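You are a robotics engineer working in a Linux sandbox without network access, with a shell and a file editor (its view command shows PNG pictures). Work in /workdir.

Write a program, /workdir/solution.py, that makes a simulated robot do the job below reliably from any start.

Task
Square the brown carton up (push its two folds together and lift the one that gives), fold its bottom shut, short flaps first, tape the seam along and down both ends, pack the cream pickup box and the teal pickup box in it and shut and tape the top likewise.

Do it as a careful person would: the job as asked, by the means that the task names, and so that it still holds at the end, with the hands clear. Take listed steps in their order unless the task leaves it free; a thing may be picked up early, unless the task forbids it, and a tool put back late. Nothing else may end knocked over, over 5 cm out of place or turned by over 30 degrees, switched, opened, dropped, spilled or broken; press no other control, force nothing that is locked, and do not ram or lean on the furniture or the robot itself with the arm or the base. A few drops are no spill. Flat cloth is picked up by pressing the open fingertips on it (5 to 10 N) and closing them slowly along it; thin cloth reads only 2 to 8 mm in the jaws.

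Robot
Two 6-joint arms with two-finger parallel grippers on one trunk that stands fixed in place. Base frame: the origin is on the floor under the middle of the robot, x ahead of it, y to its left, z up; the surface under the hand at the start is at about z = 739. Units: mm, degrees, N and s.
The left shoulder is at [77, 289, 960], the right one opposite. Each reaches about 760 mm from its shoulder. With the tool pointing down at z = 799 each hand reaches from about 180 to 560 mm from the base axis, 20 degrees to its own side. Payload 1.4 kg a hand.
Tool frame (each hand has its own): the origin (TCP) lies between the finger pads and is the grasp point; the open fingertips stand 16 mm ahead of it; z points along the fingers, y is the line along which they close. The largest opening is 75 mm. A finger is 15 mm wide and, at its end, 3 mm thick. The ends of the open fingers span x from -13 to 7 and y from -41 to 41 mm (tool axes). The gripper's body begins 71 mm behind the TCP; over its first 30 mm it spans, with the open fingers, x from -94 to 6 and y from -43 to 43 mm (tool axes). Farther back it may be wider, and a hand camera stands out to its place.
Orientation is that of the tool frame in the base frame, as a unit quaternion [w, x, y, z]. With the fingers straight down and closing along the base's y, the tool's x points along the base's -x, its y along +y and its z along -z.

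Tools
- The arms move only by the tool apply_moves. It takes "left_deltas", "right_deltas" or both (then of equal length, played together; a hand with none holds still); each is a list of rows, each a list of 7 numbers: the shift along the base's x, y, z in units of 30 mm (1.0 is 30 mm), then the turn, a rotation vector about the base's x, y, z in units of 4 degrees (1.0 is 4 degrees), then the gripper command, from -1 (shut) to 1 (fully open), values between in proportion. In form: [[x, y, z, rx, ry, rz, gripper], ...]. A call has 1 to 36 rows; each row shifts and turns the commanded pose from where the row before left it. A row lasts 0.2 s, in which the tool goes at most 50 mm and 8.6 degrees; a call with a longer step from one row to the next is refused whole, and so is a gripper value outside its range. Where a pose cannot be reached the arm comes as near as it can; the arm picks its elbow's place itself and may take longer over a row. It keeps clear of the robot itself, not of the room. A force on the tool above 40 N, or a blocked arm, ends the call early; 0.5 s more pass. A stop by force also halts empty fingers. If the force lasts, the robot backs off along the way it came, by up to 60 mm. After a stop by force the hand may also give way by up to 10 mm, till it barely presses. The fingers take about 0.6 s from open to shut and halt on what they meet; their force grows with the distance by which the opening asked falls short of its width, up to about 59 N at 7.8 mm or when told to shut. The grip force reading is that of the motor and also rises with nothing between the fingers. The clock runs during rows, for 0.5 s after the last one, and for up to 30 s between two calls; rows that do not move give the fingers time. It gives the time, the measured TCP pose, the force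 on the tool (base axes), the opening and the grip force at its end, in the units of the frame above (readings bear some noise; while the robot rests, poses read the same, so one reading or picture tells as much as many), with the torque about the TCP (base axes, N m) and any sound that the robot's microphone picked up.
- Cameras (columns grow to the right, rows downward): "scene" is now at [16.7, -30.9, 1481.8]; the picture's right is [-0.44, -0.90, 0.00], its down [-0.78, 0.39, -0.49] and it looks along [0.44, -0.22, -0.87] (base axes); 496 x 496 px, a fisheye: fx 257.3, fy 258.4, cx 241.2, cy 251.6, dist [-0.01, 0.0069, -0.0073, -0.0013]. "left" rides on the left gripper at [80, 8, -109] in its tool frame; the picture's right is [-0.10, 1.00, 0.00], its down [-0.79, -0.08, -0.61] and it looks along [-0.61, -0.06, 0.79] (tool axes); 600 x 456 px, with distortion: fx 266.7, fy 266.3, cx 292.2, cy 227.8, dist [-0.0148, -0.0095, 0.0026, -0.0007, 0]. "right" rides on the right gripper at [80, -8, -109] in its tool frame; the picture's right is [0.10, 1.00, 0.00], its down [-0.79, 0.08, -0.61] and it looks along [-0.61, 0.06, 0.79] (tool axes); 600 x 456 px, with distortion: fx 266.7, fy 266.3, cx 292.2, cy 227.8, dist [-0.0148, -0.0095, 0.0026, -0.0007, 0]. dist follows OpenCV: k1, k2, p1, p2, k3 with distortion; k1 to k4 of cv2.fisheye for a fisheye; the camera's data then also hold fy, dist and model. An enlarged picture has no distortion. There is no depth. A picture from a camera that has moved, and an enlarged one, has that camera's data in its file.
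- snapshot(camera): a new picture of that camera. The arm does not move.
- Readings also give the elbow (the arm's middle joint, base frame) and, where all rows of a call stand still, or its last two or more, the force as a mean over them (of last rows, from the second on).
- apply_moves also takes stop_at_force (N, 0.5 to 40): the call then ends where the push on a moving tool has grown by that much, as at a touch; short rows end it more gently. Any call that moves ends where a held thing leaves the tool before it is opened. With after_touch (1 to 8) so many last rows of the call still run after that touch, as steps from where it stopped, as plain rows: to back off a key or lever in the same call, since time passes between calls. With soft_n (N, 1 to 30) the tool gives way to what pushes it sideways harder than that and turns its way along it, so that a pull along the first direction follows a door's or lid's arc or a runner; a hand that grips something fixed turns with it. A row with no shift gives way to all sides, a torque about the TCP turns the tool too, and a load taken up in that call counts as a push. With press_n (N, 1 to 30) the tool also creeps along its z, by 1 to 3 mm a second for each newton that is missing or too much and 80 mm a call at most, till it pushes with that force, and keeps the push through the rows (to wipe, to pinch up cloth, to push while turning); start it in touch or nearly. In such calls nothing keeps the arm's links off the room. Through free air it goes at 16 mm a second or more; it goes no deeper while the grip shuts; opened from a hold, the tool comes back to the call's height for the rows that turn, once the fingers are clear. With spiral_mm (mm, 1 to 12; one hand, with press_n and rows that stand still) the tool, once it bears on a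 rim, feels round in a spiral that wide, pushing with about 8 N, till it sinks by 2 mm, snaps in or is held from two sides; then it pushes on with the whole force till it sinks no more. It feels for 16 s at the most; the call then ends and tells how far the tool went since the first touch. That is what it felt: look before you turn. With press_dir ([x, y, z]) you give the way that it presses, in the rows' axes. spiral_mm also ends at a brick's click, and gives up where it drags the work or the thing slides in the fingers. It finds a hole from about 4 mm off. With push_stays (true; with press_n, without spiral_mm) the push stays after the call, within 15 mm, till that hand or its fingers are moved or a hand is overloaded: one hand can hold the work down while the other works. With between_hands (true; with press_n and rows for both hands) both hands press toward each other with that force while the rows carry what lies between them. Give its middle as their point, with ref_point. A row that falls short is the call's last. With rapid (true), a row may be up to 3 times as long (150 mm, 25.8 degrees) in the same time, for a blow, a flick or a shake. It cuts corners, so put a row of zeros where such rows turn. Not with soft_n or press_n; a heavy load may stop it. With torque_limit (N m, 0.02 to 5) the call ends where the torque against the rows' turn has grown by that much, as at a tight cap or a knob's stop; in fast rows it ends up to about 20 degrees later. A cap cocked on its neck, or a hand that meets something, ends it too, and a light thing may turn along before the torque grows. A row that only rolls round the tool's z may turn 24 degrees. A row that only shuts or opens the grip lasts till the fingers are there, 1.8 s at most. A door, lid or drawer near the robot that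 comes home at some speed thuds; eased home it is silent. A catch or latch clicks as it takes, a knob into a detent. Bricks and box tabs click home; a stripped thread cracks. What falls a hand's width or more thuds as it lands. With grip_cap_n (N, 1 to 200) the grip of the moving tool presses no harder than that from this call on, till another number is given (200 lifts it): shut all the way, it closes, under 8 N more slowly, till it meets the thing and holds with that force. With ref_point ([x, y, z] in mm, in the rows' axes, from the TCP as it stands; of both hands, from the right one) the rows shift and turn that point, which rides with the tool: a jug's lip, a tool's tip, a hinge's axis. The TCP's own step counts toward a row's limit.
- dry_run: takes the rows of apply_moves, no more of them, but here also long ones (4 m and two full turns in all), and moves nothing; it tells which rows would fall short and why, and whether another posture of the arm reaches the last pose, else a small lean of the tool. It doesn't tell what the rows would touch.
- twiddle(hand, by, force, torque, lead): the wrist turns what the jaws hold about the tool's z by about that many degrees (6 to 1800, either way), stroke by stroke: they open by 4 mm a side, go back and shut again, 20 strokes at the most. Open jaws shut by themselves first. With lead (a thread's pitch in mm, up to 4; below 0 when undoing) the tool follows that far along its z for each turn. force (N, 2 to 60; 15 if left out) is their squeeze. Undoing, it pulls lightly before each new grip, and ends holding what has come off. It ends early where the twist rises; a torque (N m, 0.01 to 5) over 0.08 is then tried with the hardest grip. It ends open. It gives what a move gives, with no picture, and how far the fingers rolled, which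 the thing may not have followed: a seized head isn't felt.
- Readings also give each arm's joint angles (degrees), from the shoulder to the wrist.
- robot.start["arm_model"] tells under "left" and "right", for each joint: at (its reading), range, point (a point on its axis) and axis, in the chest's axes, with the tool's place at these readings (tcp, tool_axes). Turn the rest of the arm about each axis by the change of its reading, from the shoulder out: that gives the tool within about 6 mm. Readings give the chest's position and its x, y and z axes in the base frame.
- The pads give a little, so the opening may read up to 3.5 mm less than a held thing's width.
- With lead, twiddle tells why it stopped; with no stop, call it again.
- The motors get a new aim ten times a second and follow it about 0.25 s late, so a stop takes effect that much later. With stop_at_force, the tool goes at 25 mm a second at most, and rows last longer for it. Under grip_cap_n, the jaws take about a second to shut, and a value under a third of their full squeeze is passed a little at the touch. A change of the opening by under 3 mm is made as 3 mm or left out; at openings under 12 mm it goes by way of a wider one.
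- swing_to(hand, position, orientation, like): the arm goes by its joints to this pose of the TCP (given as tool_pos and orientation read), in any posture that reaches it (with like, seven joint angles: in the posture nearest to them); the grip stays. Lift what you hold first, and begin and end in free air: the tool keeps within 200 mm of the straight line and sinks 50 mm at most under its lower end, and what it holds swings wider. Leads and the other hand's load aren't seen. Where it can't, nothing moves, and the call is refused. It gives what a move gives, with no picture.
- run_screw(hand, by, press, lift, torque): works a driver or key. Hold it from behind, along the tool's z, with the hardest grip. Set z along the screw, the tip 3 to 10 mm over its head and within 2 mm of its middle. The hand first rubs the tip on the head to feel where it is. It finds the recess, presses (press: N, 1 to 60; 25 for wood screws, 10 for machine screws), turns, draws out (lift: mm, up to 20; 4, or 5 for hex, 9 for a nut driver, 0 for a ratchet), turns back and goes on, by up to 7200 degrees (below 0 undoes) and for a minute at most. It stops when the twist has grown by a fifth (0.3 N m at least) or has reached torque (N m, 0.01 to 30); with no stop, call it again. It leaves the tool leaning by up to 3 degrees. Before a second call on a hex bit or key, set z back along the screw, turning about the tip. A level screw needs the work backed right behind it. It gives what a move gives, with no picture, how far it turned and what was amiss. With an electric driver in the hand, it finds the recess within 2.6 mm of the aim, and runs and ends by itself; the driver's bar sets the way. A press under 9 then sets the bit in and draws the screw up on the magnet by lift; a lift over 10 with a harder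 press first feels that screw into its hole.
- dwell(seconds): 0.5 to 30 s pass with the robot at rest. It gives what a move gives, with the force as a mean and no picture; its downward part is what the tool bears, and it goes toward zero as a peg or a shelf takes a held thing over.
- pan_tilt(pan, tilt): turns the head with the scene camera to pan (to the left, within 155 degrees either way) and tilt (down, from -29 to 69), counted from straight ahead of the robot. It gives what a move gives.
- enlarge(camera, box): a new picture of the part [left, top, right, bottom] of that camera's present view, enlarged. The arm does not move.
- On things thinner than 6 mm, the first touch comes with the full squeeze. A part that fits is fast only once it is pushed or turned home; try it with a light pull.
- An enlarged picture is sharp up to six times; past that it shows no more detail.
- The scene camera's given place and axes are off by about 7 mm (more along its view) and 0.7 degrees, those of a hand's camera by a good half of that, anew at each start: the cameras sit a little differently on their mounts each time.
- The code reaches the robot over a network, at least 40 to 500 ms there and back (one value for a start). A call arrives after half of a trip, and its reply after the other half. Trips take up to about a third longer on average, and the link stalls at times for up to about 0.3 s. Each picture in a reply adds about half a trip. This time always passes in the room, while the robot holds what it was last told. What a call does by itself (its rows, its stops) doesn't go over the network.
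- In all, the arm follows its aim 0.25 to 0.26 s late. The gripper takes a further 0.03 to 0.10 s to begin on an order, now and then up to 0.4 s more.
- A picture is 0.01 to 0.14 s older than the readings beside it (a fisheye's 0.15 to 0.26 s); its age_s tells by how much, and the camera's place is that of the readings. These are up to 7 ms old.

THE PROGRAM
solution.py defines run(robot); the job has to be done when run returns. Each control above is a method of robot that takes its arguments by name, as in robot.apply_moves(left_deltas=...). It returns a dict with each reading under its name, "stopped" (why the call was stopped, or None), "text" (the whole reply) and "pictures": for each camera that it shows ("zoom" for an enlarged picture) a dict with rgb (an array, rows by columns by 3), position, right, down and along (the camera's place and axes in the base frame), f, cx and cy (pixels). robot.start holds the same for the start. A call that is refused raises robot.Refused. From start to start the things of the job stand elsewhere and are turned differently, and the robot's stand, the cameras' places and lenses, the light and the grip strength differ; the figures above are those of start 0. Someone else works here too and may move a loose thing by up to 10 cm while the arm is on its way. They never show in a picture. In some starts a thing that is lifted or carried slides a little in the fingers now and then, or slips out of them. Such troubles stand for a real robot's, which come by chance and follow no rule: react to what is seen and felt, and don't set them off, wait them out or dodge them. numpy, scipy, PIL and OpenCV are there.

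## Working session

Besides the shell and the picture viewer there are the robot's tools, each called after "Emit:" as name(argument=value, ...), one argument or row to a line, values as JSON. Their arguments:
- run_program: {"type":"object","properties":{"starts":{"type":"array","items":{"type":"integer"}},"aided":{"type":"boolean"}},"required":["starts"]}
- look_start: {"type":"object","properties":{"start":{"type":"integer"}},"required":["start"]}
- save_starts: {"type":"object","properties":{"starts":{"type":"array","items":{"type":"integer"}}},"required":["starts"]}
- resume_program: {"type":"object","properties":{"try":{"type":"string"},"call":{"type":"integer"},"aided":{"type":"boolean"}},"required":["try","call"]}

Start 0 reads:
time: 0.0
left_tool_pos: [315.2, 110.2, 977.4]
left_orientation: [0.004, 0.003, 1.0, -0.008]
left_force: [0.3, 0.1, -0.6]
left_moment: [-0.01, 0.0, 0.03]
left_finger_gap: 74.9
left_gripper_force: 0.1
left_joint angles: [32.1, 17.3, 0.0, 85.1, 76.7, 89.5, 31.8]
left_elbow: [143.0, 248.0, 1212.1]
right_tool_pos: [369.1, -203.2, 950.8]
right_orientation: [0.0, 0.0, 1.0, 0.005]
right_force: [0.0, 0.7, 0.6]
right_moment: [-0.01, 0.0, -0.01]
right_finger_gap: 74.9
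right_gripper_force: 0.1
right_joint angles: [15.1, 20.9, 0.0, 86.4, 72.6, 89.4, 15.1]
right_elbow: [170.1, -269.9, 1207.1]
chest position: [0.0, -0.1, 960.0]
chest axes: [[1.0, -0.0005, 0.0], [0.0005, 1.0, 0.0], [0.0, 0.0, 1.0]]
head pan, tilt: [-26.2, 60.6]
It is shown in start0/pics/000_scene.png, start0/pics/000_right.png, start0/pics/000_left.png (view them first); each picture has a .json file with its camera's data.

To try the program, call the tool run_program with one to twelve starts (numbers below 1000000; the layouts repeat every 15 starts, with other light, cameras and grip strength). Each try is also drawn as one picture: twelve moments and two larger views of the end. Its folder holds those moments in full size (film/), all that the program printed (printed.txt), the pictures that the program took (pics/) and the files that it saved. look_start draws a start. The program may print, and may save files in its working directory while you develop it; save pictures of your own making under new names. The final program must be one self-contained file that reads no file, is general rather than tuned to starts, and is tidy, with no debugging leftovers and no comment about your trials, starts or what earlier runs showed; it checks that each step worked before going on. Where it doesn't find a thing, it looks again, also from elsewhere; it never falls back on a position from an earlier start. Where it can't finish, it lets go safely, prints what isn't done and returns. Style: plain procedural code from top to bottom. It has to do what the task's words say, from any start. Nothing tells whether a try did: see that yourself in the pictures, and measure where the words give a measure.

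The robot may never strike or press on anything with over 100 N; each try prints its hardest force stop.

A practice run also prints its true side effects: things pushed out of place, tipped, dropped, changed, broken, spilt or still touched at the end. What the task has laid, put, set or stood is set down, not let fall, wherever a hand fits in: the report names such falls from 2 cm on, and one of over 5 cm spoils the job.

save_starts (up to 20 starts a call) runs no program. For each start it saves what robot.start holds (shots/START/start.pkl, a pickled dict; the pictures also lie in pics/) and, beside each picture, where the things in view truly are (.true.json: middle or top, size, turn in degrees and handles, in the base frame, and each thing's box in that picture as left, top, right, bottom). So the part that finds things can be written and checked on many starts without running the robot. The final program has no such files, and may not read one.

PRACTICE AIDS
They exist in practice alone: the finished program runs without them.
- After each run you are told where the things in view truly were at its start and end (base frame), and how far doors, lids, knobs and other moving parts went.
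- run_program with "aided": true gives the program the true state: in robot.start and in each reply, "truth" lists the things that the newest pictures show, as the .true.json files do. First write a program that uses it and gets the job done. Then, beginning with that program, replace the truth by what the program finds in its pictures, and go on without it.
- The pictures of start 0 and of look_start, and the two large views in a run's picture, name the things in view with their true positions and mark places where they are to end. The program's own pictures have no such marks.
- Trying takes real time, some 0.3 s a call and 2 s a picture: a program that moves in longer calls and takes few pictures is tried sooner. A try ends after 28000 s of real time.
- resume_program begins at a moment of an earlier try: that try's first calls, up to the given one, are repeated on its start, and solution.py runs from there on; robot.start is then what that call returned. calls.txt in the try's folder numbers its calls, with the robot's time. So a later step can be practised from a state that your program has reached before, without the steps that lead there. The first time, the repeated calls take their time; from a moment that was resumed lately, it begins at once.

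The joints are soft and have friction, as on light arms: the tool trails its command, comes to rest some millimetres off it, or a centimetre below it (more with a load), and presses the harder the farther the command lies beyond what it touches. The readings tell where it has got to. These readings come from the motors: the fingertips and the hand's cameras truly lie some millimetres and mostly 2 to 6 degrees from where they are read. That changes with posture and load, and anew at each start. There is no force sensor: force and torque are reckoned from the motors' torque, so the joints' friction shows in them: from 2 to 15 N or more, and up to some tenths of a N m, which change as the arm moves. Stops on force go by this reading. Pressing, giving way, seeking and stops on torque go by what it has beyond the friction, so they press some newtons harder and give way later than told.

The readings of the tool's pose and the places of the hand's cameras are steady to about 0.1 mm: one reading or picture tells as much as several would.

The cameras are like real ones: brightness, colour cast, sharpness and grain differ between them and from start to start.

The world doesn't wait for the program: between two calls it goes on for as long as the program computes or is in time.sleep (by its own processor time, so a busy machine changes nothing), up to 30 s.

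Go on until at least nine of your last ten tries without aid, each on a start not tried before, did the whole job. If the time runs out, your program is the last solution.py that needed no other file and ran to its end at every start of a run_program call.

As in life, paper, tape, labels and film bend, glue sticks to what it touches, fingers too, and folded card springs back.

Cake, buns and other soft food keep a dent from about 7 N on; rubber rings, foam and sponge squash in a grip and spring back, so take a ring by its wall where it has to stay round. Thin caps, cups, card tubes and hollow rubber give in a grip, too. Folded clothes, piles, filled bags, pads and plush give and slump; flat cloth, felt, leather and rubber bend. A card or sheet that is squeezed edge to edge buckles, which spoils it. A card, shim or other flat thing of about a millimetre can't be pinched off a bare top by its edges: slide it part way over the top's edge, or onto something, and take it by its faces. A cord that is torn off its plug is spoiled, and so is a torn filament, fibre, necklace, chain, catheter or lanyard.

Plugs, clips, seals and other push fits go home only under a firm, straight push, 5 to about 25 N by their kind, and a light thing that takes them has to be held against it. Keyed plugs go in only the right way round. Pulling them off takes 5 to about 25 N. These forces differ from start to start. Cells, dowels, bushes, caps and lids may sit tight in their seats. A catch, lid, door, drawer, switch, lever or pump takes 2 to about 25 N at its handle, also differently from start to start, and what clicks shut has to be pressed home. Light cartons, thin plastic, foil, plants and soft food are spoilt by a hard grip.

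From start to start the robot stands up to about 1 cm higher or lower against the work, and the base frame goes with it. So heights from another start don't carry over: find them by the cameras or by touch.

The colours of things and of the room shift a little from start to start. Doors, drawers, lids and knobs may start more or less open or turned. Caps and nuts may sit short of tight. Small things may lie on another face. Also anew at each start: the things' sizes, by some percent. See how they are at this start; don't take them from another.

```bash
cd /workdir; ls -laR . | head -50; cat start0/pics/*.json; nproc; free -g; python3 -V; pip list 2>/dev/null
```

```text
.:
total 16
drwxr-xr-x  4 agent agent 4096 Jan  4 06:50 .
drwxr-xr-x 22 root  root  4096 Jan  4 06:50 ..
drwxr-xr-x  2 agent agent 4096 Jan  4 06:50 pics
drwxr-xr-x  3 agent agent 4096 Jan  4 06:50 start0

./pics:
total 8
drwxr-xr-x 2 agent agent 4096 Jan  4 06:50 .
drwxr-xr-x 4 agent agent 4096 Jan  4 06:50 ..

./start0:
total 12
drwxr-xr-x 3 agent agent 4096 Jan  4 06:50 .
drwxr-xr-x 4 agent agent 4096 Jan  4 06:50 ..
drwxr-xr-x 2 agent agent 4096 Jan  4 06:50 pics

./start0/pics:
total 1056
drwxr-xr-x 2 agent agent   4096 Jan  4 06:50 .
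drwxr-xr-x 3 agent agent   4096 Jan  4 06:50 ..
-rw-r--r-- 1 agent agent    273 Jan  1  1970 000_left.json
-rw-r--r-- 1 agent agent 330079 Jan  1  1970 000_left.png
-rw-r--r-- 1 agent agent    277 Jan  1  1970 000_right.json
-rw-r--r-- 1 agent agent 366393 Jan  1  1970 000_right.png
-rw-r--r-- 1 agent agent    272 Jan  1  1970 000_scene.json
-rw-r--r-- 1 agent agent 359075 Jan  1  1970 000_scene.png
{"position": [234.0, 119.1, 1086.7], "right": [0.1036, 0.9945, -0.015], "down": [0.7809, -0.072, 0.6205], "along": [0.616, -0.076, -0.784], "f": 266.7, "cx": 292.2, "cy": 227.8, "fy": 266.3, "dist": [-0.0148, -0.0095, 0.0026, -0.0007, 0], "model": "radial", "age_s": 0.038}{"position": [288.9, -213.9, 1058.7], "right": [-0.0975, 0.9952, 0.0109], "down": [0.7866, 0.0704, 0.6135], "along": [0.6098, 0.0683, -0.7896], "f": 266.7, "cx": 292.2, "cy": 227.8, "fy": 266.3, "dist": [-0.0148, -0.0095, 0.0026, -0.0007, 0], "model": "radial", "age_s": 0.043}{"position": [16.7, -30.9, 1481.8], "right": [-0.4424, -0.8968, 0.0], "down": [-0.7814, 0.3854, -0.4908], "along": [0.4402, -0.2171, -0.8713], "f": 257.3, "cx": 241.2, "cy": 251.6, "fy": 258.4, "dist": [-0.01, 0.0069, -0.0073, -0.0013], "model": "fisheye", "age_s": 0.235}2
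               total        used        free      shared  buff/cache   available
Mem:               3           0           3           0           0           3
Swap:              0           0           0
Python 3.13.15
```

View /workdir/start0/pics/000_scene.png

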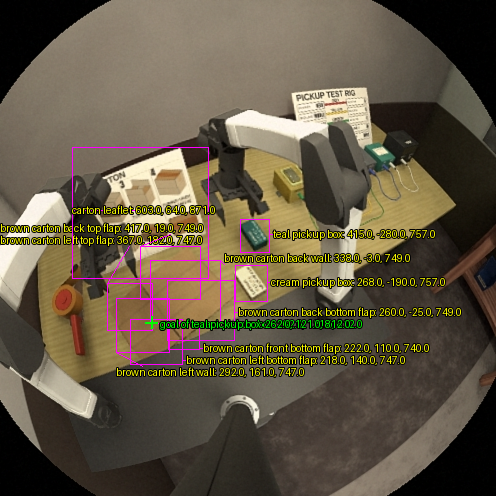

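View /workdir/start0/pics/000_right.png

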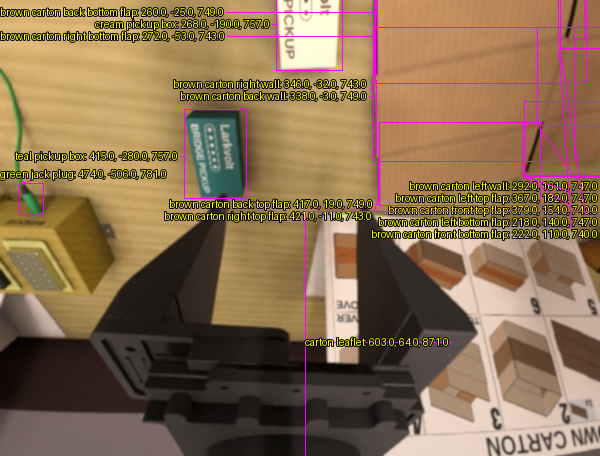

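View /workdir/start0/pics/000_left.png

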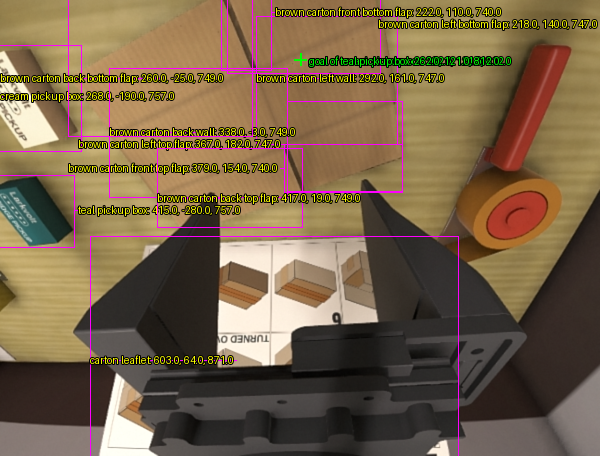

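Emit:
save_starts(
  starts=[0,1,2,3,4,5,6,7,8,9,10,11,12,13,14],
)

```text
shots/0: start.pkl, pics/000_scene.true.json, pics/000_right.true.json, pics/000_left.true.json
shots/1: start.pkl, pics/000_scene.true.json, pics/000_right.true.json, pics/000_left.true.json
shots/2: start.pkl, pics/000_scene.true.json, pics/000_right.true.json, pics/000_left.true.json
shots/3: start.pkl, pics/000_scene.true.json, pics/000_right.true.json, pics/000_left.true.json
shots/4: start.pkl, pics/000_scene.true.json, pics/000_right.true.json, pics/000_left.true.json
shots/5: start.pkl, pics/000_scene.true.json, pics/000_right.true.json, pics/000_left.true.json
shots/6: start.pkl, pics/000_scene.true.json, pics/000_right.true.json, pics/000_left.true.json
shots/7: start.pkl, pics/000_scene.true.json, pics/000_right.true.json, pics/000_left.true.json
shots/8: start.pkl, pics/000_scene.true.json, pics/000_right.true.json, pics/000_left.true.json
shots/9: start.pkl, pics/000_scene.true.json, pics/000_right.true.json, pics/000_left.true.json
shots/10: start.pkl, pics/000_scene.true.json, pics/000_right.true.json, pics/000_left.true.json
shots/11: start.pkl, pics/000_scene.true.json, pics/000_right.true.json, pics/000_left.true.json
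shots/12: start.pkl, pics/000_scene.true.json, pics/000_right.true.json, pics/000_left.true.json
shots/13: start.pkl, pics/000_scene.true.json, pics/000_right.true.json, pics/000_left.true.json
shots/14: start.pkl, pics/000_scene.true.json, pics/000_right.true.json, pics/000_left.true.json
```

```bash
cd /workdir; ls -R . | head -60
```

```text
.:
pics
shots
start0

./pics:

./shots:
0
1
10
11
12
13
14
2
3
4
5
6
7
8
9

./shots/0:
pics
start.pkl

./shots/0/pics:
000_left.json
000_left.png
000_left.true.json
000_right.json
000_right.png
000_right.true.json
000_scene.json
000_scene.png
000_scene.true.json

./shots/1:
pics
start.pkl

./shots/1/pics:
000_left.json
000_left.png
000_left.true.json
000_right.json
000_right.png
000_right.true.json
000_scene.json
000_scene.png
000_scene.true.json

./shots/10:
pics
start.pkl

./shots/10/pics:
000_left.json
```

```bash
cd /workdir; python3 -c "
import pickle,json
d=pickle.load(open('shots/0/start.pkl','rb'))
for k,v in d.items():
    if k=='pictures':
        for c,p in v.items(): print(c,{a:(b if a!='rgb' else b.shape) for a,b in p.items()})
    else: print(k,':',v)
for c in ['scene','left','right']:
    t=json.load(open(f'shots/0/pics/000_{c}.true.json'))
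    print(c)
    for x in (t if isinstance(t,list) else t.items()): print('  ',x)
"
```

```text
stopped : None
text : time: 0.0
left_tool_pos: [315.2, 110.2, 977.4]
left_orientation: [0.004, 0.003, 1.0, -0.008]
left_force: [0.3, 0.1, -0.6]
left_moment: [-0.01, 0.0, 0.03]
left_finger_gap: 74.9
left_gripper_force: 0.1
left_joint angles: [32.1, 17.3, 0.0, 85.1, 76.7, 89.5, 31.8]
left_elbow: [143.0, 248.0, 1212.1]
right_tool_pos: [369.1, -203.2, 950.8]
right_orientation: [0.0, 0.0, 1.0, 0.005]
right_force: [0.0, 0.7, 0.6]
right_moment: [-0.01, 0.0, -0.01]
right_finger_gap: 74.9
right_gripper_force: 0.1
right_joint angles: [15.1, 20.9, 0.0, 86.4, 72.6, 89.4, 15.1]
right_elbow: [170.1, -269.9, 1207.1]
chest position: [0.0, -0.1, 960.0]
chest axes: [[1.0, -0.0005, 0.0], [0.0005, 1.0, 0.0], [0.0, 0.0, 1.0]]
head pan, tilt: [-26.2, 60.6]
time : 0.0
left_tool_pos : [315.2, 110.2, 977.4]
left_orientation : [0.004, 0.003, 1.0, -0.008]
left_force : [0.3, 0.1, -0.6]
left_moment : [-0.01, 0.0, 0.03]
left_finger_gap : 74.9
left_gripper_force : 0.1
left_joint angles : [32.1, 17.3, 0.0, 85.1, 76.7, 89.5, 31.8]
left_elbow : [143.0, 248.0, 1212.1]
right_tool_pos : [369.1, -203.2, 950.8]
right_orientation : [0.0, 0.0, 1.0, 0.005]
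right_force : [0.0, 0.7, 0.6]
right_moment : [-0.01, 0.0, -0.01]
right_finger_gap : 74.9
right_gripper_force : 0.1
right_joint angles : [15.1, 20.9, 0.0, 86.4, 72.6, 89.4, 15.1]
right_elbow : [170.1, -269.9, 1207.1]
chest position : [0.0, -0.1, 960.0]
chest axes : [[1.0, -0.0005, 0.0], [0.0005, 1.0, 0.0], [0.0, 0.0, 1.0]]
head pan, tilt : [-26.2, 60.6]
scene {'position': array([  16.7,  -30.9, 1481.8]), 'right': array([-0.4424, -0.8968,  0.    ]), 'down': array([-0.7814,  0.3854, -0.4908]), 'along': array([ 0.4402, -0.2171, -0.8713]), 'f': 257.3, 'cx': 241.2, 'cy': 251.6, 'fy': 258.4, 'dist': array([-0.01  ,  0.0069, -0.0073, -0.0013]), 'model': 'fisheye', 'age_s': 0.235, 'rgb': (496, 496, 3)}
right {'position': array([ 288.9, -213.9, 1058.7]), 'right': array([-0.0975,  0.9952,  0.0109]), 'down': array([0.7866, 0.0704, 0.6135]), 'along': array([ 0.6098,  0.0683, -0.7896]), 'f': 266.7, 'cx': 292.2, 'cy': 227.8, 'fy': 266.3, 'dist': array([-0.0148, -0.0095,  0.0026, -0.0007,  0.    ]), 'model': 'radial', 'age_s': 0.043, 'rgb': (456, 600, 3)}
left {'position': array([ 234. ,  119.1, 1086.7]), 'right': array([ 0.1036,  0.9945, -0.015 ]), 'down': array([ 0.7809, -0.072 ,  0.6205]), 'along': array([ 0.616, -0.076, -0.784]), 'f': 266.7, 'cx': 292.2, 'cy': 227.8, 'fy': 266.3, 'dist': array([-0.0148, -0.0095,  0.0026, -0.0007,  0.    ]), 'model': 'radial', 'age_s': 0.038, 'rgb': (456, 600, 3)}
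arm_model : {'left': {'at': [32.14, 17.28, 0.0, 85.1, 76.74, 89.45, 31.83], 'range': [[-148.0, 173.0], [-88.0, 118.0], [0.0, 0.0], [2.0, 175.0], [-88.0, 88.0], [2.0, 178.0], [-118.0, 118.0]], 'point': [[60.0, 300.0, -40.9], [76.9, 289.3, 0.0], [76.9, 289.3, 0.0], [143.3, 247.6, 252.1], [356.8, 113.4, 258.1], [391.2, 91.8, 184.8], [358.1, 112.3, 148.9]], 'axis': [[0.0, 0.0, -1.0], [0.5321, 0.8467, 0.0], [0.0, 0.0, 0.0], [0.5321, 0.8467, 0.0], [0.5321, 0.8467, 0.0], [0.8466, -0.532, 0.0153], [-0.0079, 0.0163, 0.9998]], 'slides': [False, False, False, False, False, False, False], 'tcp': [315.1, 110.4, 17.5], 'tool_axes': [[-1.0, 0.0054, -0.008], [0.0056, 0.9999, -0.0162], [0.0079, -0.0163, -0.9998]]}, 'right': {'at': [15.09, 20.86, 0.0, 86.45, 72.55, 89.41, 15.05], 'range': [[-148.0, 173.0], [-88.0, 118.0], [0.0, 0.0], [2.0, 175.0], [-88.0, 88.0], [2.0, 178.0], [-118.0, 118.0]], 'point': [[60.0, -300.0, -40.9], [79.3, -294.8, 0.0], [79.3, -294.8, 0.0], [170.1, -270.3, 246.7], [413.1, -204.7, 231.1], [451.5, -194.4, 157.2], [413.3, -204.3, 121.8]], 'axis': [[0.0, 0.0, 1.0], [-0.2604, 0.9655, 0.0], [0.0, 0.0, 0.0], [-0.2604, 0.9655, 0.0], [-0.2604, 0.9655, 0.0], [-0.9655, -0.2604, -0.0024], [-0.0004, 0.0106, -0.9999]], 'slides': [False, False, False, False, False, False, False], 'tcp': [369.3, -203.0, -9.2], 'tool_axes': [[-1.0, -0.0008, 0.0003], [-0.0008, 0.9999, 0.0106], [-0.0004, 0.0106, -0.9999]]}}
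scene
   ('time_s', 0.0)
   ('things', [{'name': 'cream pickup box', 'centre': [268.0, -190.0, 757.0], 'size': [96.0, 52.0, 36.0], 'yaw': 6.0, 'tilt': 0, 'foot_top_z': [739.0, 775.0], 'box': [235, 265, 267, 301]}, {'name': 'brown carton inside', 'top': [262.0, 121.0, 812.0], 'size': [188.0, 128.0], 'yaw': -74.0}, {'name': 'teal pickup box', 'centre': [415.0, -280.0, 757.0], 'size': [96.0, 52.0, 36.0], 'yaw': 2.0, 'tilt': 0, 'foot_top_z': [739.0, 775.0], 'box': [240, 219, 269, 252]}, {'name': 'brown carton left wall', 'centre': [292.0, 161.0, 747.0], 'moves': 'turns', 'axis': [-0.96, -0.27, 0.0], 'pivot': [311.0, 94.0, 747.0], 'now': 2.0, 'shut_open': [90.0, 0.0], 'box': [116, 298, 169, 352]}, {'name': 'brown carton left top flap', 'centre': [367.0, 182.0, 747.0], 'handles': [[393.0, 189.0, 747.0]], 'moves': 'turns', 'axis': [-0.27, 0.96, -0.03], 'pivot': [332.0, 172.0, 747.0], 'now': 0.0, 'shut_open': [90.0, 0.0], 'box': [107, 283, 152, 330]}, {'name': 'brown carton front top flap', 'centre': [379.0, 154.0, 740.0], 'handles': [[405.0, 161.0, 740.0]], 'moves': 'turns', 'axis': [0.27, -0.96, 0.0], 'pivot': [344.0, 144.0, 740.0], 'now': 0.0, 'shut_open': [90.0, 0.0]}, {'name': 'brown carton left bottom flap', 'centre': [218.0, 140.0, 747.0], 'handles': [[197.0, 111.0, 748.0]], 'moves': 'turns', 'axis': [0.27, -0.96, 0.03], 'pivot': [252.0, 150.0, 747.0], 'now': 0.0, 'shut_open': [90.0, 0.0], 'box': [130, 319, 182, 364]}, {'name': 'brown carton front bottom flap', 'centre': [222.0, 110.0, 740.0], 'handles': [[187.0, 134.0, 740.0]], 'moves': 'turns', 'axis': [-0.27, 0.96, 0.0], 'pivot': [256.0, 120.0, 740.0], 'now': 0.0, 'shut_open': [90.0, 0.0], 'box': [168, 322, 199, 349]}, {'name': 'brown carton back wall', 'centre': [338.0, -3.0, 749.0], 'moves': 'turns', 'axis': [-0.96,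 -0.27, 0.0], 'pivot': [365.0, -99.0, 747.0], 'now': 178.0, 'shut_open': [90.0, 0.0], 'box': [150, 260, 220, 323]}, {'name': 'brown carton back top flap', 'centre': [417.0, 19.0, 749.0], 'handles': [[443.0, 27.0, 749.0]], 'moves': 'turns', 'axis': [-0.27, 0.96, 0.0], 'pivot': [382.0, 10.0, 749.0], 'now': 0.0, 'shut_open': [90.0, 0.0], 'box': [140, 246, 200, 299]}, {'name': 'brown carton right wall', 'centre': [346.0, -32.0, 743.0], 'moves': 'turns', 'axis': [-0.96, -0.27, 0.0], 'pivot': [327.0, 36.0, 742.0], 'now': 2.0, 'shut_open': [90.0, 0.0]}, {'name': 'brown carton right bottom flap', 'centre': [272.0, -53.0, 743.0], 'handles': [[240.0, -39.0, 742.0]], 'moves': 'turns', 'axis': [-0.27, 0.96, -0.03], 'pivot': [306.0, -43.0, 743.0], 'now': -0.0, 'shut_open': [90.0, 0.0]}, {'name': 'brown carton back bottom flap', 'centre': [260.0, -25.0, 749.0], 'handles': [[242.0, -63.0, 749.0]], 'moves': 'turns', 'axis': [0.27, -0.96, 0.0], 'pivot': [294.0, -15.0, 749.0], 'now': 0.0, 'shut_open': [90.0, 0.0], 'box': [167, 280, 234, 340]}, {'name': 'brown carton right top flap', 'centre': [421.0, -11.0, 743.0], 'handles': [[447.0, -3.0, 743.0]], 'moves': 'turns', 'axis': [0.27, -0.96, 0.03], 'pivot': [387.0, -20.0, 743.0], 'now': -0.0, 'shut_open': [90.0, 0.0]}, {'name': 'carton leaflet', 'centre': [603.0, 64.0, 871.0], 'size': [420.0, 193.0, 265.0], 'yaw': -92.0, 'tilt': 0, 'foot_top_z': [739.0, 1004.0], 'box': [72, 147, 208, 278]}, {'name': 'green jack plug', 'centre': [474.0, -506.0, 781.0], 'size': [11.0, 11.0, 52.0], 'yaw': -91.0, 'tilt': 90, 'foot_top_z': [775.0, 786.0]}])
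left
   ('time_s', 0.0)
   ('things', [{'name': 'cream pickup box', 'centre': [268.0, -190.0, 757.0], 'size': [96.0, 52.0, 36.0], 'yaw': 6.0, 'tilt': 0, 'foot_top_z': [739.0, 775.0], 'box': [-37, 45, 81, 151]}, {'name': 'brown carton inside', 'top': [262.0, 121.0, 812.0], 'size': [188.0, 128.0], 'yaw': -74.0}, {'name': 'teal pickup box', 'centre': [415.0, -280.0, 757.0], 'size': [96.0, 52.0, 36.0], 'yaw': 2.0, 'tilt': 0, 'foot_top_z': [739.0, 775.0], 'box': [-15, 175, 74, 247]}, {'name': 'brown carton left wall', 'centre': [292.0, 161.0, 747.0], 'moves': 'turns', 'axis': [-0.96, -0.27, 0.0], 'pivot': [311.0, 94.0, 747.0], 'now': 2.0, 'shut_open': [90.0, 0.0], 'box': [256, 16, 397, 144]}, {'name': 'brown carton left top flap', 'centre': [367.0, 182.0, 747.0], 'handles': [[393.0, 189.0, 747.0]], 'moves': 'turns', 'axis': [-0.27, 0.96, -0.03], 'pivot': [332.0, 172.0, 747.0], 'now': 0.0, 'shut_open': [90.0, 0.0], 'box': [287, 101, 402, 191]}, {'name': 'brown carton front top flap', 'centre': [379.0, 154.0, 740.0], 'handles': [[405.0, 161.0, 740.0]], 'moves': 'turns', 'axis': [0.27, -0.96, 0.0], 'pivot': [344.0, 144.0, 740.0], 'now': 0.0, 'shut_open': [90.0, 0.0], 'box': [284, 144, 402, 192]}, {'name': 'brown carton left bottom flap', 'centre': [218.0, 140.0, 747.0], 'handles': [[197.0, 111.0, 748.0]], 'moves': 'turns', 'axis': [0.27, -0.96, 0.03], 'pivot': [252.0, 150.0, 747.0], 'now': 0.0, 'shut_open': [90.0, 0.0], 'box': [227, -27, 380, 73]}, {'name': 'brown carton front bottom flap', 'centre': [222.0, 110.0, 740.0], 'handles': [[187.0, 134.0, 740.0]], 'moves': 'turns', 'axis': [-0.27, 0.96, 0.0], 'pivot': [256.0, 120.0, 740.0], 'now': 0.0, 'shut_open': [90.0, 0.0], 'box': [221, -27, 271, 70]}, {'name': 'brown carton back wall', 'centre': [338.0, -3.0, 749.0], 'moves': 'turns',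 'axis': [-0.96, -0.27, 0.0], 'pivot': [365.0, -99.0, 747.0], 'now': 178.0, 'shut_open': [90.0, 0.0], 'box': [109, 68, 287, 197]}, {'name': 'brown carton back top flap', 'centre': [417.0, 19.0, 749.0], 'handles': [[443.0, 27.0, 749.0]], 'moves': 'turns', 'axis': [-0.27, 0.96, 0.0], 'pivot': [382.0, 10.0, 749.0], 'now': 0.0, 'shut_open': [90.0, 0.0], 'box': [157, 148, 302, 227]}, {'name': 'brown carton right wall', 'centre': [346.0, -32.0, 743.0], 'moves': 'turns', 'axis': [-0.96, -0.27, 0.0], 'pivot': [327.0, 36.0, 742.0], 'now': 2.0, 'shut_open': [90.0, 0.0]}, {'name': 'brown carton right bottom flap', 'centre': [272.0, -53.0, 743.0], 'handles': [[240.0, -39.0, 742.0]], 'moves': 'turns', 'axis': [-0.27, 0.96, -0.03], 'pivot': [306.0, -43.0, 743.0], 'now': -0.0, 'shut_open': [90.0, 0.0]}, {'name': 'brown carton back bottom flap', 'centre': [260.0, -25.0, 749.0], 'handles': [[242.0, -63.0, 749.0]], 'moves': 'turns', 'axis': [0.27, -0.96, 0.0], 'pivot': [294.0, -15.0, 749.0], 'now': 0.0, 'shut_open': [90.0, 0.0], 'box': [68, -7, 252, 136]}, {'name': 'brown carton right top flap', 'centre': [421.0, -11.0, 743.0], 'handles': [[447.0, -3.0, 743.0]], 'moves': 'turns', 'axis': [0.27, -0.96, 0.03], 'pivot': [387.0, -20.0, 743.0], 'now': -0.0, 'shut_open': [90.0, 0.0]}, {'name': 'carton leaflet', 'centre': [603.0, 64.0, 871.0], 'size': [420.0, 193.0, 265.0], 'yaw': -92.0, 'tilt': 0, 'foot_top_z': [739.0, 1004.0], 'box': [90, 236, 458, 480]}, {'name': 'green jack plug', 'centre': [474.0, -506.0, 781.0], 'size': [11.0, 11.0, 52.0], 'yaw': -91.0, 'tilt': 90, 'foot_top_z': [775.0, 786.0]}])
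right
   ('time_s', 0.0)
   ('things', [{'name': 'cream pickup box', 'centre': [268.0, -190.0, 757.0], 'size': [96.0, 52.0, 36.0], 'yaw': 6.0, 'tilt': 0, 'foot_top_z': [739.0, 775.0], 'box': [276, -27, 342, 70]}, {'name': 'brown carton inside', 'top': [262.0, 121.0, 812.0], 'size': [188.0, 128.0], 'yaw': -74.0}, {'name': 'teal pickup box', 'centre': [415.0, -280.0, 757.0], 'size': [96.0, 52.0, 36.0], 'yaw': 2.0, 'tilt': 0, 'foot_top_z': [739.0, 775.0], 'box': [184, 109, 246, 198]}, {'name': 'brown carton left wall', 'centre': [292.0, 161.0, 747.0], 'moves': 'turns', 'axis': [-0.96, -0.27, 0.0], 'pivot': [311.0, 94.0, 747.0], 'now': 2.0, 'shut_open': [90.0, 0.0], 'box': [537, 27, 618, 125]}, {'name': 'brown carton left top flap', 'centre': [367.0, 182.0, 747.0], 'handles': [[393.0, 189.0, 747.0]], 'moves': 'turns', 'axis': [-0.27, 0.96, -0.03], 'pivot': [332.0, 172.0, 747.0], 'now': 0.0, 'shut_open': [90.0, 0.0], 'box': [524, 101, 620, 176]}, {'name': 'brown carton front top flap', 'centre': [379.0, 154.0, 740.0], 'handles': [[405.0, 161.0, 740.0]], 'moves': 'turns', 'axis': [0.27, -0.96, 0.0], 'pivot': [344.0, 144.0, 740.0], 'now': 0.0, 'shut_open': [90.0, 0.0], 'box': [522, 125, 615, 175]}, {'name': 'brown carton left bottom flap', 'centre': [218.0, 140.0, 747.0], 'handles': [[197.0, 111.0, 748.0]], 'moves': 'turns', 'axis': [0.27, -0.96, 0.03], 'pivot': [252.0, 150.0, 747.0], 'now': 0.0, 'shut_open': [90.0, 0.0], 'box': [560, -12, 610, 48]}, {'name': 'brown carton front bottom flap', 'centre': [222.0, 110.0, 740.0], 'handles': [[187.0, 134.0, 740.0]], 'moves': 'turns', 'axis': [-0.27, 0.96, 0.0], 'pivot': [256.0, 120.0, 740.0], 'now': 0.0, 'shut_open': [90.0, 0.0], 'box': [558, -12, 584, 39]}, {'name': 'brown carton back wall', 'centre': [338.0, -3.0, 749.0], 'moves':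 'turns', 'axis': [-0.96, -0.27, 0.0], 'pivot': [365.0, -99.0, 747.0], 'now': 178.0, 'shut_open': [90.0, 0.0], 'box': [373, 27, 574, 161]}, {'name': 'brown carton back top flap', 'centre': [417.0, 19.0, 749.0], 'handles': [[443.0, 27.0, 749.0]], 'moves': 'turns', 'axis': [-0.27, 0.96, 0.0], 'pivot': [382.0, 10.0, 749.0], 'now': 0.0, 'shut_open': [90.0, 0.0], 'box': [379, 122, 540, 205]}, {'name': 'brown carton right wall', 'centre': [346.0, -32.0, 743.0], 'moves': 'turns', 'axis': [-0.96, -0.27, 0.0], 'pivot': [327.0, 36.0, 742.0], 'now': 2.0, 'shut_open': [90.0, 0.0], 'box': [373, 80, 376, 153]}, {'name': 'brown carton right bottom flap', 'centre': [272.0, -53.0, 743.0], 'handles': [[240.0, -39.0, 742.0]], 'moves': 'turns', 'axis': [-0.27, 0.96, -0.03], 'pivot': [306.0, -43.0, 743.0], 'now': -0.0, 'shut_open': [90.0, 0.0], 'box': [374, -3, 377, 74]}, {'name': 'brown carton back bottom flap', 'centre': [260.0, -25.0, 749.0], 'handles': [[242.0, -63.0, 749.0]], 'moves': 'turns', 'axis': [0.27, -0.96, 0.0], 'pivot': [294.0, -15.0, 749.0], 'now': 0.0, 'shut_open': [90.0, 0.0], 'box': [375, -26, 586, 83]}, {'name': 'brown carton right top flap', 'centre': [421.0, -11.0, 743.0], 'handles': [[447.0, -3.0, 743.0]], 'moves': 'turns', 'axis': [0.27, -0.96, 0.03], 'pivot': [387.0, -20.0, 743.0], 'now': -0.0, 'shut_open': [90.0, 0.0], 'box': [378, 158, 379, 198]}, {'name': 'carton leaflet', 'centre': [603.0, 64.0, 871.0], 'size': [420.0, 193.0, 265.0], 'yaw': -92.0, 'tilt': 0, 'foot_top_z': [739.0, 1004.0], 'box': [305, 211, 621, 473]}, {'name': 'green jack plug', 'centre': [474.0, -506.0, 781.0], 'size': [11.0, 11.0, 52.0], 'yaw': -91.0, 'tilt': 90, 'foot_top_z': [775.0, 786.0], 'box': [19, 183, 43, 215]}])
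```

View /workdir/shots/0/pics/000_scene.png

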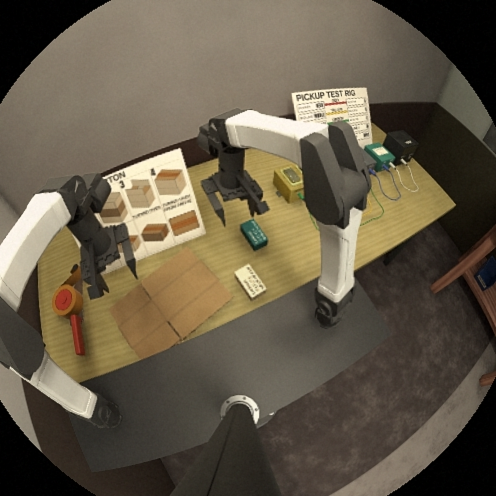

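```bash
cd /workdir; cat > summ.py <<'E'
import pickle,json,numpy as np
from PIL import Image
ims=[]
for s in range(15):
    d=pickle.load(open(f'shots/{s}/start.pkl','rb'))
    T={}
    for c in ['scene','left','right']:
        for x in json.load(open(f'shots/{s}/pics/000_{c}.true.json'))['things']: T[x['name']]=x
    g=lambda n,k:T.get(n,{}).get(k)
    print(s,'head',d['head pan, tilt'],'in',g('brown carton inside','top'),g('brown carton inside','size'),g('brown carton inside','yaw'),'| cream',g('cream pickup box','centre'),g('cream pickup box','size'),g('cream pickup box','yaw'),'| teal',g('teal pickup box','centre'),g('teal pickup box','yaw'),'| leaf',g('carton leaflet','centre'),g('carton leaflet','yaw'), [n for n in T if 'carton' not in n and 'pickup box' not in n])
    ims.append(d['pictures']['scene']['rgb'][60:440])
M=np.vstack([np.hstack(ims[i*4:i*4+4]+[np.zeros_like(ims[0])]*(4-len(ims[i*4:i*4+4]))) for i in range(4)])
Image.fromarray(M).save('m.png')
E
python3 summ.py
```

```text
0 head [-26.2, 60.6] in [262.0, 121.0, 812.0] [188.0, 128.0] -74.0 | cream [268.0, -190.0, 757.0] [96.0, 52.0, 36.0] 6.0 | teal [415.0, -280.0, 757.0] 2.0 | leaf [603.0, 64.0, 871.0] -92.0 ['green jack plug']
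1 head [-41.2, 45.3] in [454.0, 36.0, 818.0] [188.0, 128.0] 178.0 | cream [241.0, -256.0, 761.0] [97.0, 52.0, 34.0] 110.0 | teal [480.0, -298.0, 761.0] 63.0 | leaf None None ['red tape gun', 'green jack plug', 'yellow jack plug']
2 head [4.3, 68.8] in [404.0, 172.0, 815.0] [188.0, 128.0] -96.0 | cream [421.0, -252.0, 760.0] [99.0, 54.0, 36.0] -9.0 | teal [476.0, -116.0, 760.0] 0.0 | leaf None None ['red jack plug', 'yellow jack plug', 'red tape gun', 'green jack plug']
3 head [-1.6, 56.8] in [461.0, 150.0, 811.0] [188.0, 128.0] -139.0 | cream [492.0, -196.0, 754.0] [95.0, 51.0, 34.0] 138.0 | teal [496.0, -328.0, 754.0] -53.0 | leaf None None ['yellow jack plug', 'green jack plug', 'red jack plug', 'red tape gun']
4 head [11.9, 41.4] in [366.0, 184.0, 817.0] [188.0, 128.0] -88.0 | cream [456.0, -176.0, 761.0] [98.0, 53.0, 34.0] 129.0 | teal [598.0, -245.0, 761.0] 77.0 | leaf None None ['green jack plug', 'red tape gun']
5 head [-3.3, 68.8] in [432.0, 168.0, 815.0] [188.0, 128.0] -86.0 | cream [444.0, -193.0, 758.0] [94.0, 51.0, 34.0] -173.0 | teal [463.0, -338.0, 758.0] 180.0 | leaf None None ['yellow jack plug', 'red jack plug', 'green jack plug', 'red tape gun']
6 head [-11.7, 68.8] in [372.0, 163.0, 822.0] [188.0, 128.0] -76.0 | cream [389.0, -229.0, 766.0] [99.0, 54.0, 34.0] -162.0 | teal [500.0, -225.0, 766.0] 55.0 | leaf None None ['red jack plug', 'yellow jack plug', 'green jack plug']
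7 head [-27.1, 53.7] in [299.0, 141.0, 811.0] [188.0, 128.0] -77.0 | cream [253.0, -195.0, 755.0] [96.0, 52.0, 34.0] -36.0 | teal [374.0, -220.0, 755.0] -57.0 | leaf [648.0, -24.0, 871.0] -101.0 ['red tape gun', 'green jack plug']
8 head [13.9, 68.8] in [369.0, 48.0, 813.0] [188.0, 128.0] -67.0 | cream [472.0, -240.0, 757.0] [96.0, 52.0, 35.0] -120.0 | teal [336.0, -205.0, 757.0] -79.0 | leaf None None ['red tape gun']
9 head [-22.2, 44.4] in [458.0, 157.0, 810.0] [188.0, 128.0] -93.0 | cream [405.0, -231.0, 753.0] [93.0, 50.0, 33.0] -155.0 | teal [553.0, -161.0, 753.0] -46.0 | leaf None None ['red tape gun', 'green jack plug', 'yellow jack plug']
10 head [17.8, 68.8] in [431.0, 255.0, 808.0] [188.0, 128.0] -109.0 | cream [462.0, -88.0, 752.0] [98.0, 53.0, 34.0] -40.0 | teal [635.0, -79.0, 752.0] -175.0 | leaf None None ['red jack plug', 'yellow jack plug', 'red tape gun']
11 head [24.6, 62.5] in [371.0, 292.0, 817.0] [188.0, 128.0] -88.0 | cream [391.0, -1.0, 760.0] [98.0, 53.0, 34.0] -2.0 | teal [495.0, -67.0, 760.0] -79.0 | leaf None None ['yellow jack plug', 'green jack plug', 'red jack plug', 'red tape gun']
12 head [-37.2, 42.9] in [438.0, 6.0, 808.0] [188.0, 128.0] -7.0 | cream [455.0, -342.0, 752.0] [94.0, 51.0, 34.0] -180.0 | teal [573.0, -234.0, 752.0] 100.0 | leaf None None ['red tape gun', 'green jack plug', 'yellow jack plug']
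13 head [-0.7, 63.1] in [417.0, 132.0, 807.0] [188.0, 128.0] -88.0 | cream [262.0, -175.0, 751.0] [100.0, 54.0, 36.0] 126.0 | teal [430.0, -233.0, 751.0] -36.0 | leaf None None ['red tape gun', 'green jack plug', 'yellow jack plug']
14 head [-11.1, 65.4] in [316.0, 193.0, 804.0] [188.0, 128.0] -104.0 | cream [401.0, -122.0, 747.0] [97.0, 52.0, 34.0] 26.0 | teal [493.0, -18.0, 747.0] 155.0 | leaf None None ['green jack plug', 'red tape gun']
```

View /workdir/m.png

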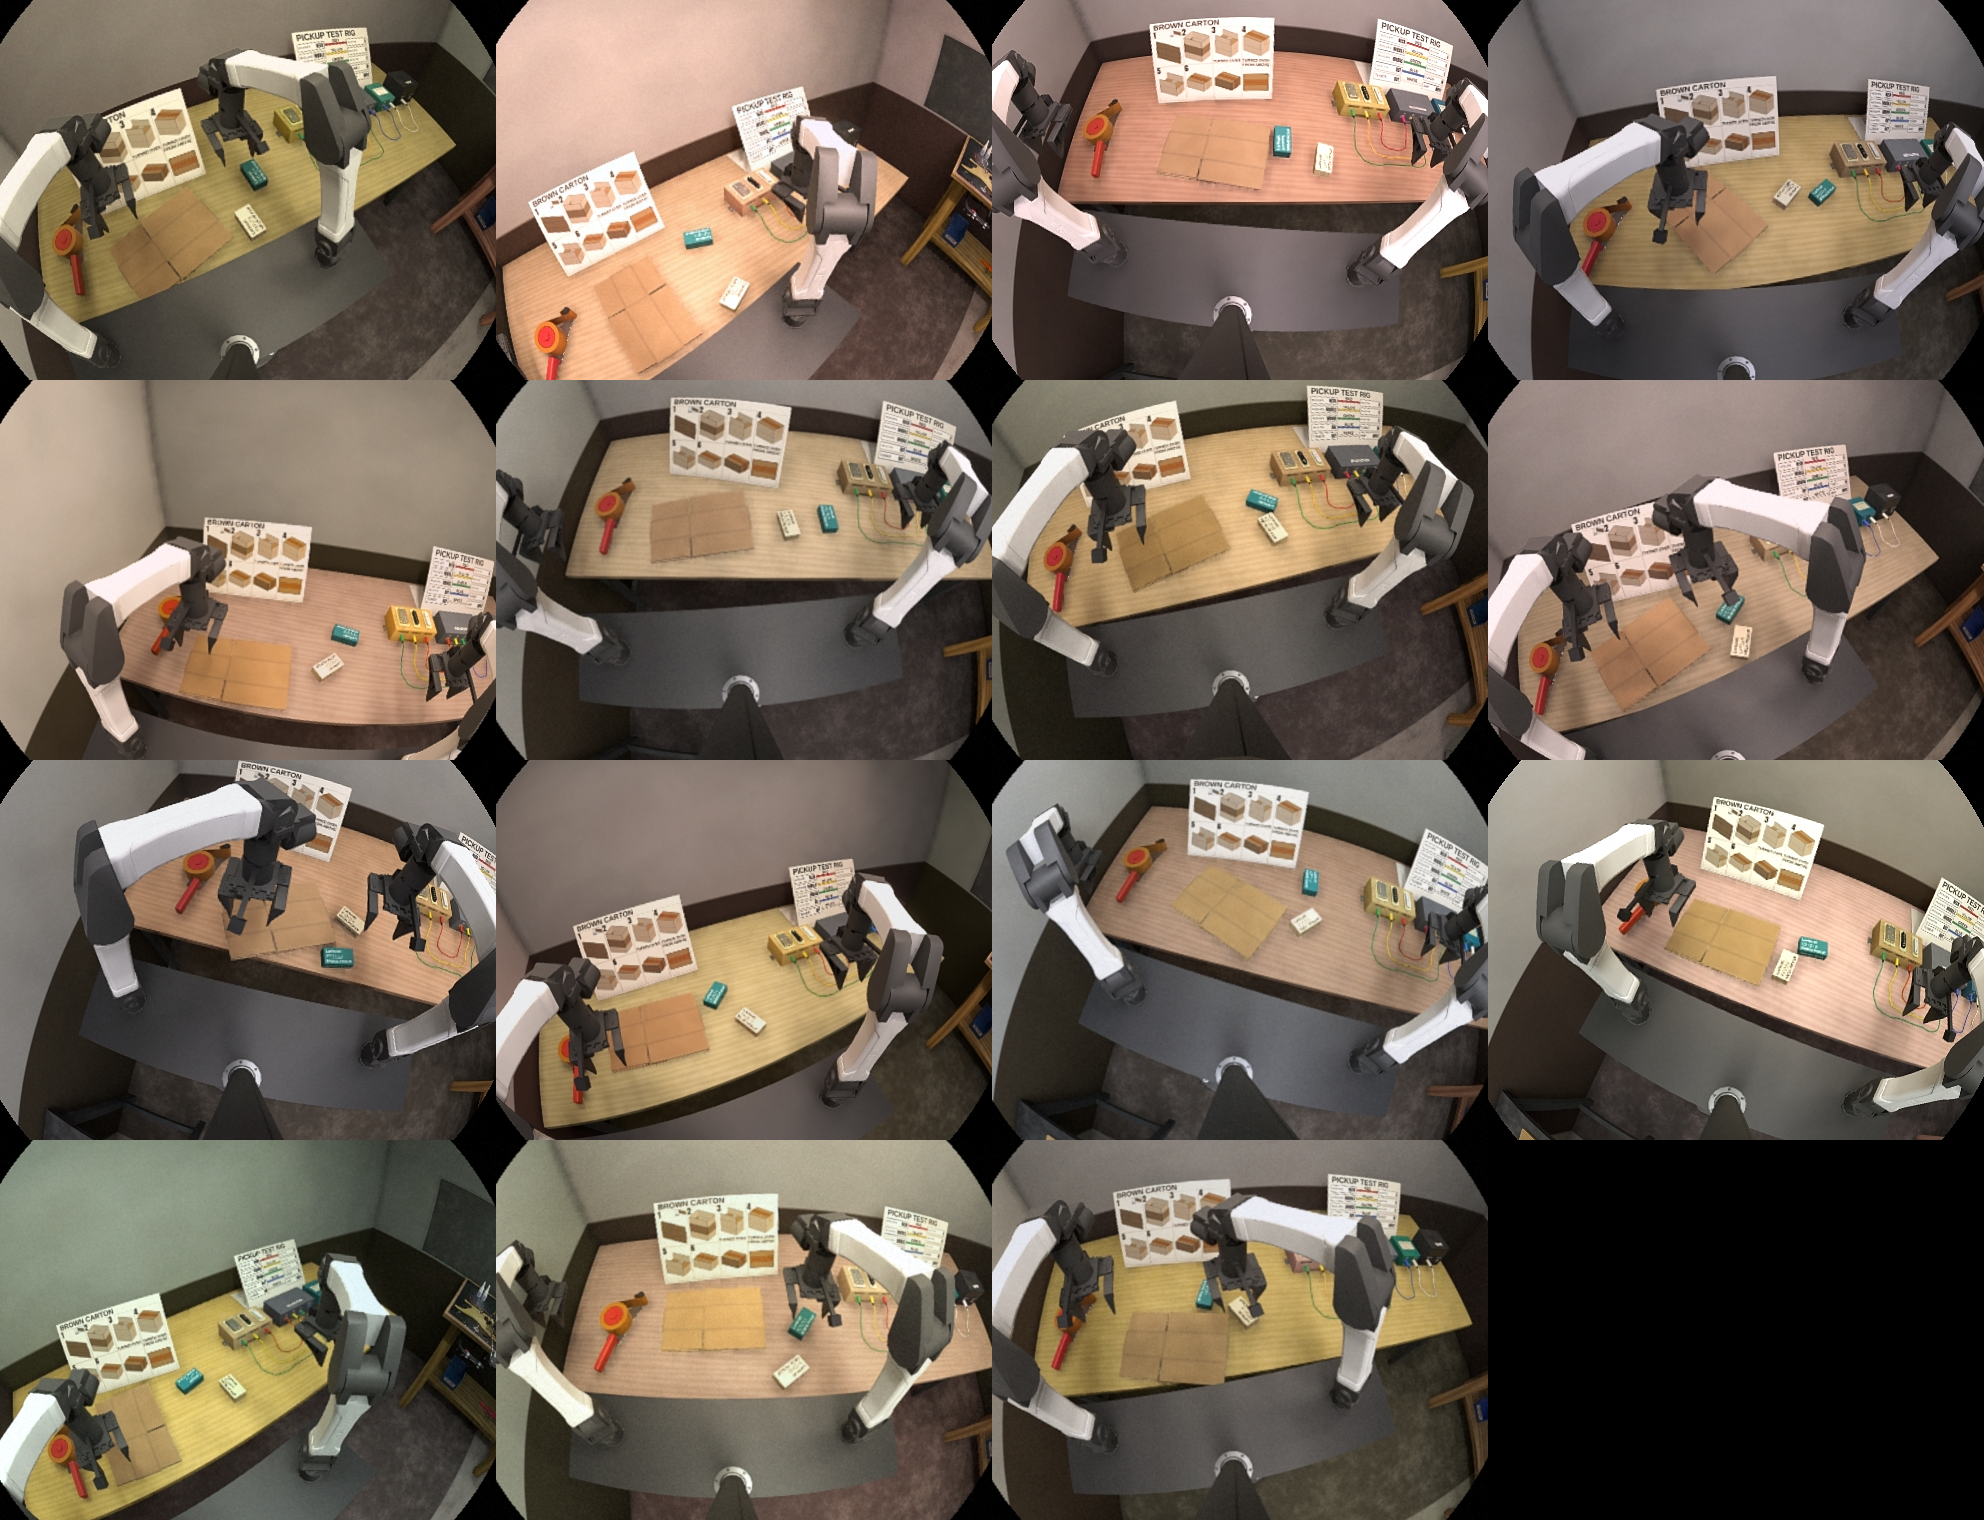

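```bash
cd /workdir; python3 - <<'E'
import json
for s in range(15):
    T={}
    for c in ['scene','left','right']:
        for x in json.load(open(f'shots/{s}/pics/000_{c}.true.json'))['things']: T[x['name']]=x
    g=T.get('red tape gun')
    if g: g.pop('box',None); g.pop('name')
    print(s,g)
E
cat > solution.py <<'E'
import numpy as np
from PIL import Image
def run(robot):
    print([m for m in dir(robot) if not m.startswith('_')])
    r=robot.enlarge(camera='scene',box=[150,70,290,170]); print(r['text']); print({k:(v if k!='rgb' else v.shape) for k,v in r['pictures']['zoom'].items()})
    r=robot.enlarge(camera='scene',box=[155,75,225,125])
    r=robot.enlarge(camera='scene',box=[215,75,285,125])
    r=robot.enlarge(camera='scene',box=[155,115,225,165])
    r=robot.enlarge(camera='scene',box=[215,115,285,165])
    r=robot.enlarge(camera='scene',box=[65,150,160,245])
    r=robot.enlarge(camera='scene',box=[155,165,290,260])
    r=robot.pan_tilt(pan=0,tilt=60); print(r['text'], r['pictures'].keys())
    r=robot.apply_moves(left_deltas=[[0,0,0.5,0,0,0,1]]); print(r['text'], r['pictures'].keys(), r.keys())
    r=robot.dry_run(left_deltas=[[0,0,0.5,0,0,0,1],[30,0,0,0,0,0,1]]); print(r['text'], r.keys())
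E
```

```text
0 None
1 {'centre': [420.0, 349.0, 773.0], 'size': [307.0, 125.0, 58.0], 'yaw': -39.0, 'tilt': 0, 'foot_top_z': [744.0, 802.0], 'handles': [[336.0, 395.0, 773.0]]}
2 {'centre': [449.0, 524.0, 771.0], 'size': [307.0, 125.0, 58.0], 'yaw': 9.0, 'tilt': 0, 'foot_top_z': [742.0, 800.0], 'handles': [[359.0, 493.0, 771.0]]}
3 {'centre': [347.0, 443.0, 766.0], 'size': [307.0, 125.0, 58.0], 'yaw': -17.0, 'tilt': 0, 'foot_top_z': [737.0, 795.0], 'handles': [[252.0, 454.0, 766.0]]}
4 {'centre': [543.0, 400.0, 773.0], 'size': [307.0, 125.0, 58.0], 'yaw': -8.0, 'tilt': 0, 'foot_top_z': [744.0, 802.0], 'handles': [[448.0, 395.0, 773.0]]}
5 {'centre': [544.0, 435.0, 770.0], 'size': [307.0, 125.0, 58.0], 'yaw': -6.0, 'tilt': 0, 'foot_top_z': [741.0, 799.0], 'handles': [[449.0, 428.0, 770.0]]}
6 None
7 {'centre': [413.0, 458.0, 767.0], 'size': [307.0, 125.0, 58.0], 'yaw': -29.0, 'tilt': 0, 'foot_top_z': [738.0, 796.0], 'handles': [[323.0, 488.0, 767.0]]}
8 {'centre': [522.0, 296.0, 768.0], 'size': [307.0, 125.0, 58.0], 'yaw': -10.0, 'tilt': 0, 'foot_top_z': [739.0, 797.0], 'handles': [[427.0, 296.0, 768.0]]}
9 {'centre': [449.0, 382.0, 765.0], 'size': [307.0, 125.0, 58.0], 'yaw': -9.0, 'tilt': 0, 'foot_top_z': [736.0, 794.0], 'handles': [[354.0, 379.0, 765.0]]}
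10 {'centre': [497.0, 569.0, 763.0], 'size': [307.0, 125.0, 58.0], 'yaw': -2.0, 'tilt': 0, 'foot_top_z': [734.0, 792.0], 'handles': [[403.0, 555.0, 763.0]]}
11 {'centre': [427.0, 550.0, 772.0], 'size': [307.0, 125.0, 58.0], 'yaw': -8.0, 'tilt': 0, 'foot_top_z': [743.0, 801.0], 'handles': [[332.0, 546.0, 772.0]]}
12 {'centre': [519.0, 301.0, 764.0], 'size': [307.0, 125.0, 58.0], 'yaw': -1.0, 'tilt': 0, 'foot_top_z': [735.0, 793.0], 'handles': [[425.0, 286.0, 764.0]]}
13 {'centre': [407.0, 404.0, 762.0], 'size': [307.0, 125.0, 58.0], 'yaw': -18.0, 'tilt': 0, 'foot_top_z': [733.0, 791.0], 'handles': [[313.0, 416.0, 762.0]]}
14 {'centre': [469.0, 512.0, 759.0], 'size': [307.0, 125.0, 58.0], 'yaw': -22.0, 'tilt': 0, 'foot_top_z': [730.0, 788.0], 'handles': [[376.0, 532.0, 759.0]]}
```

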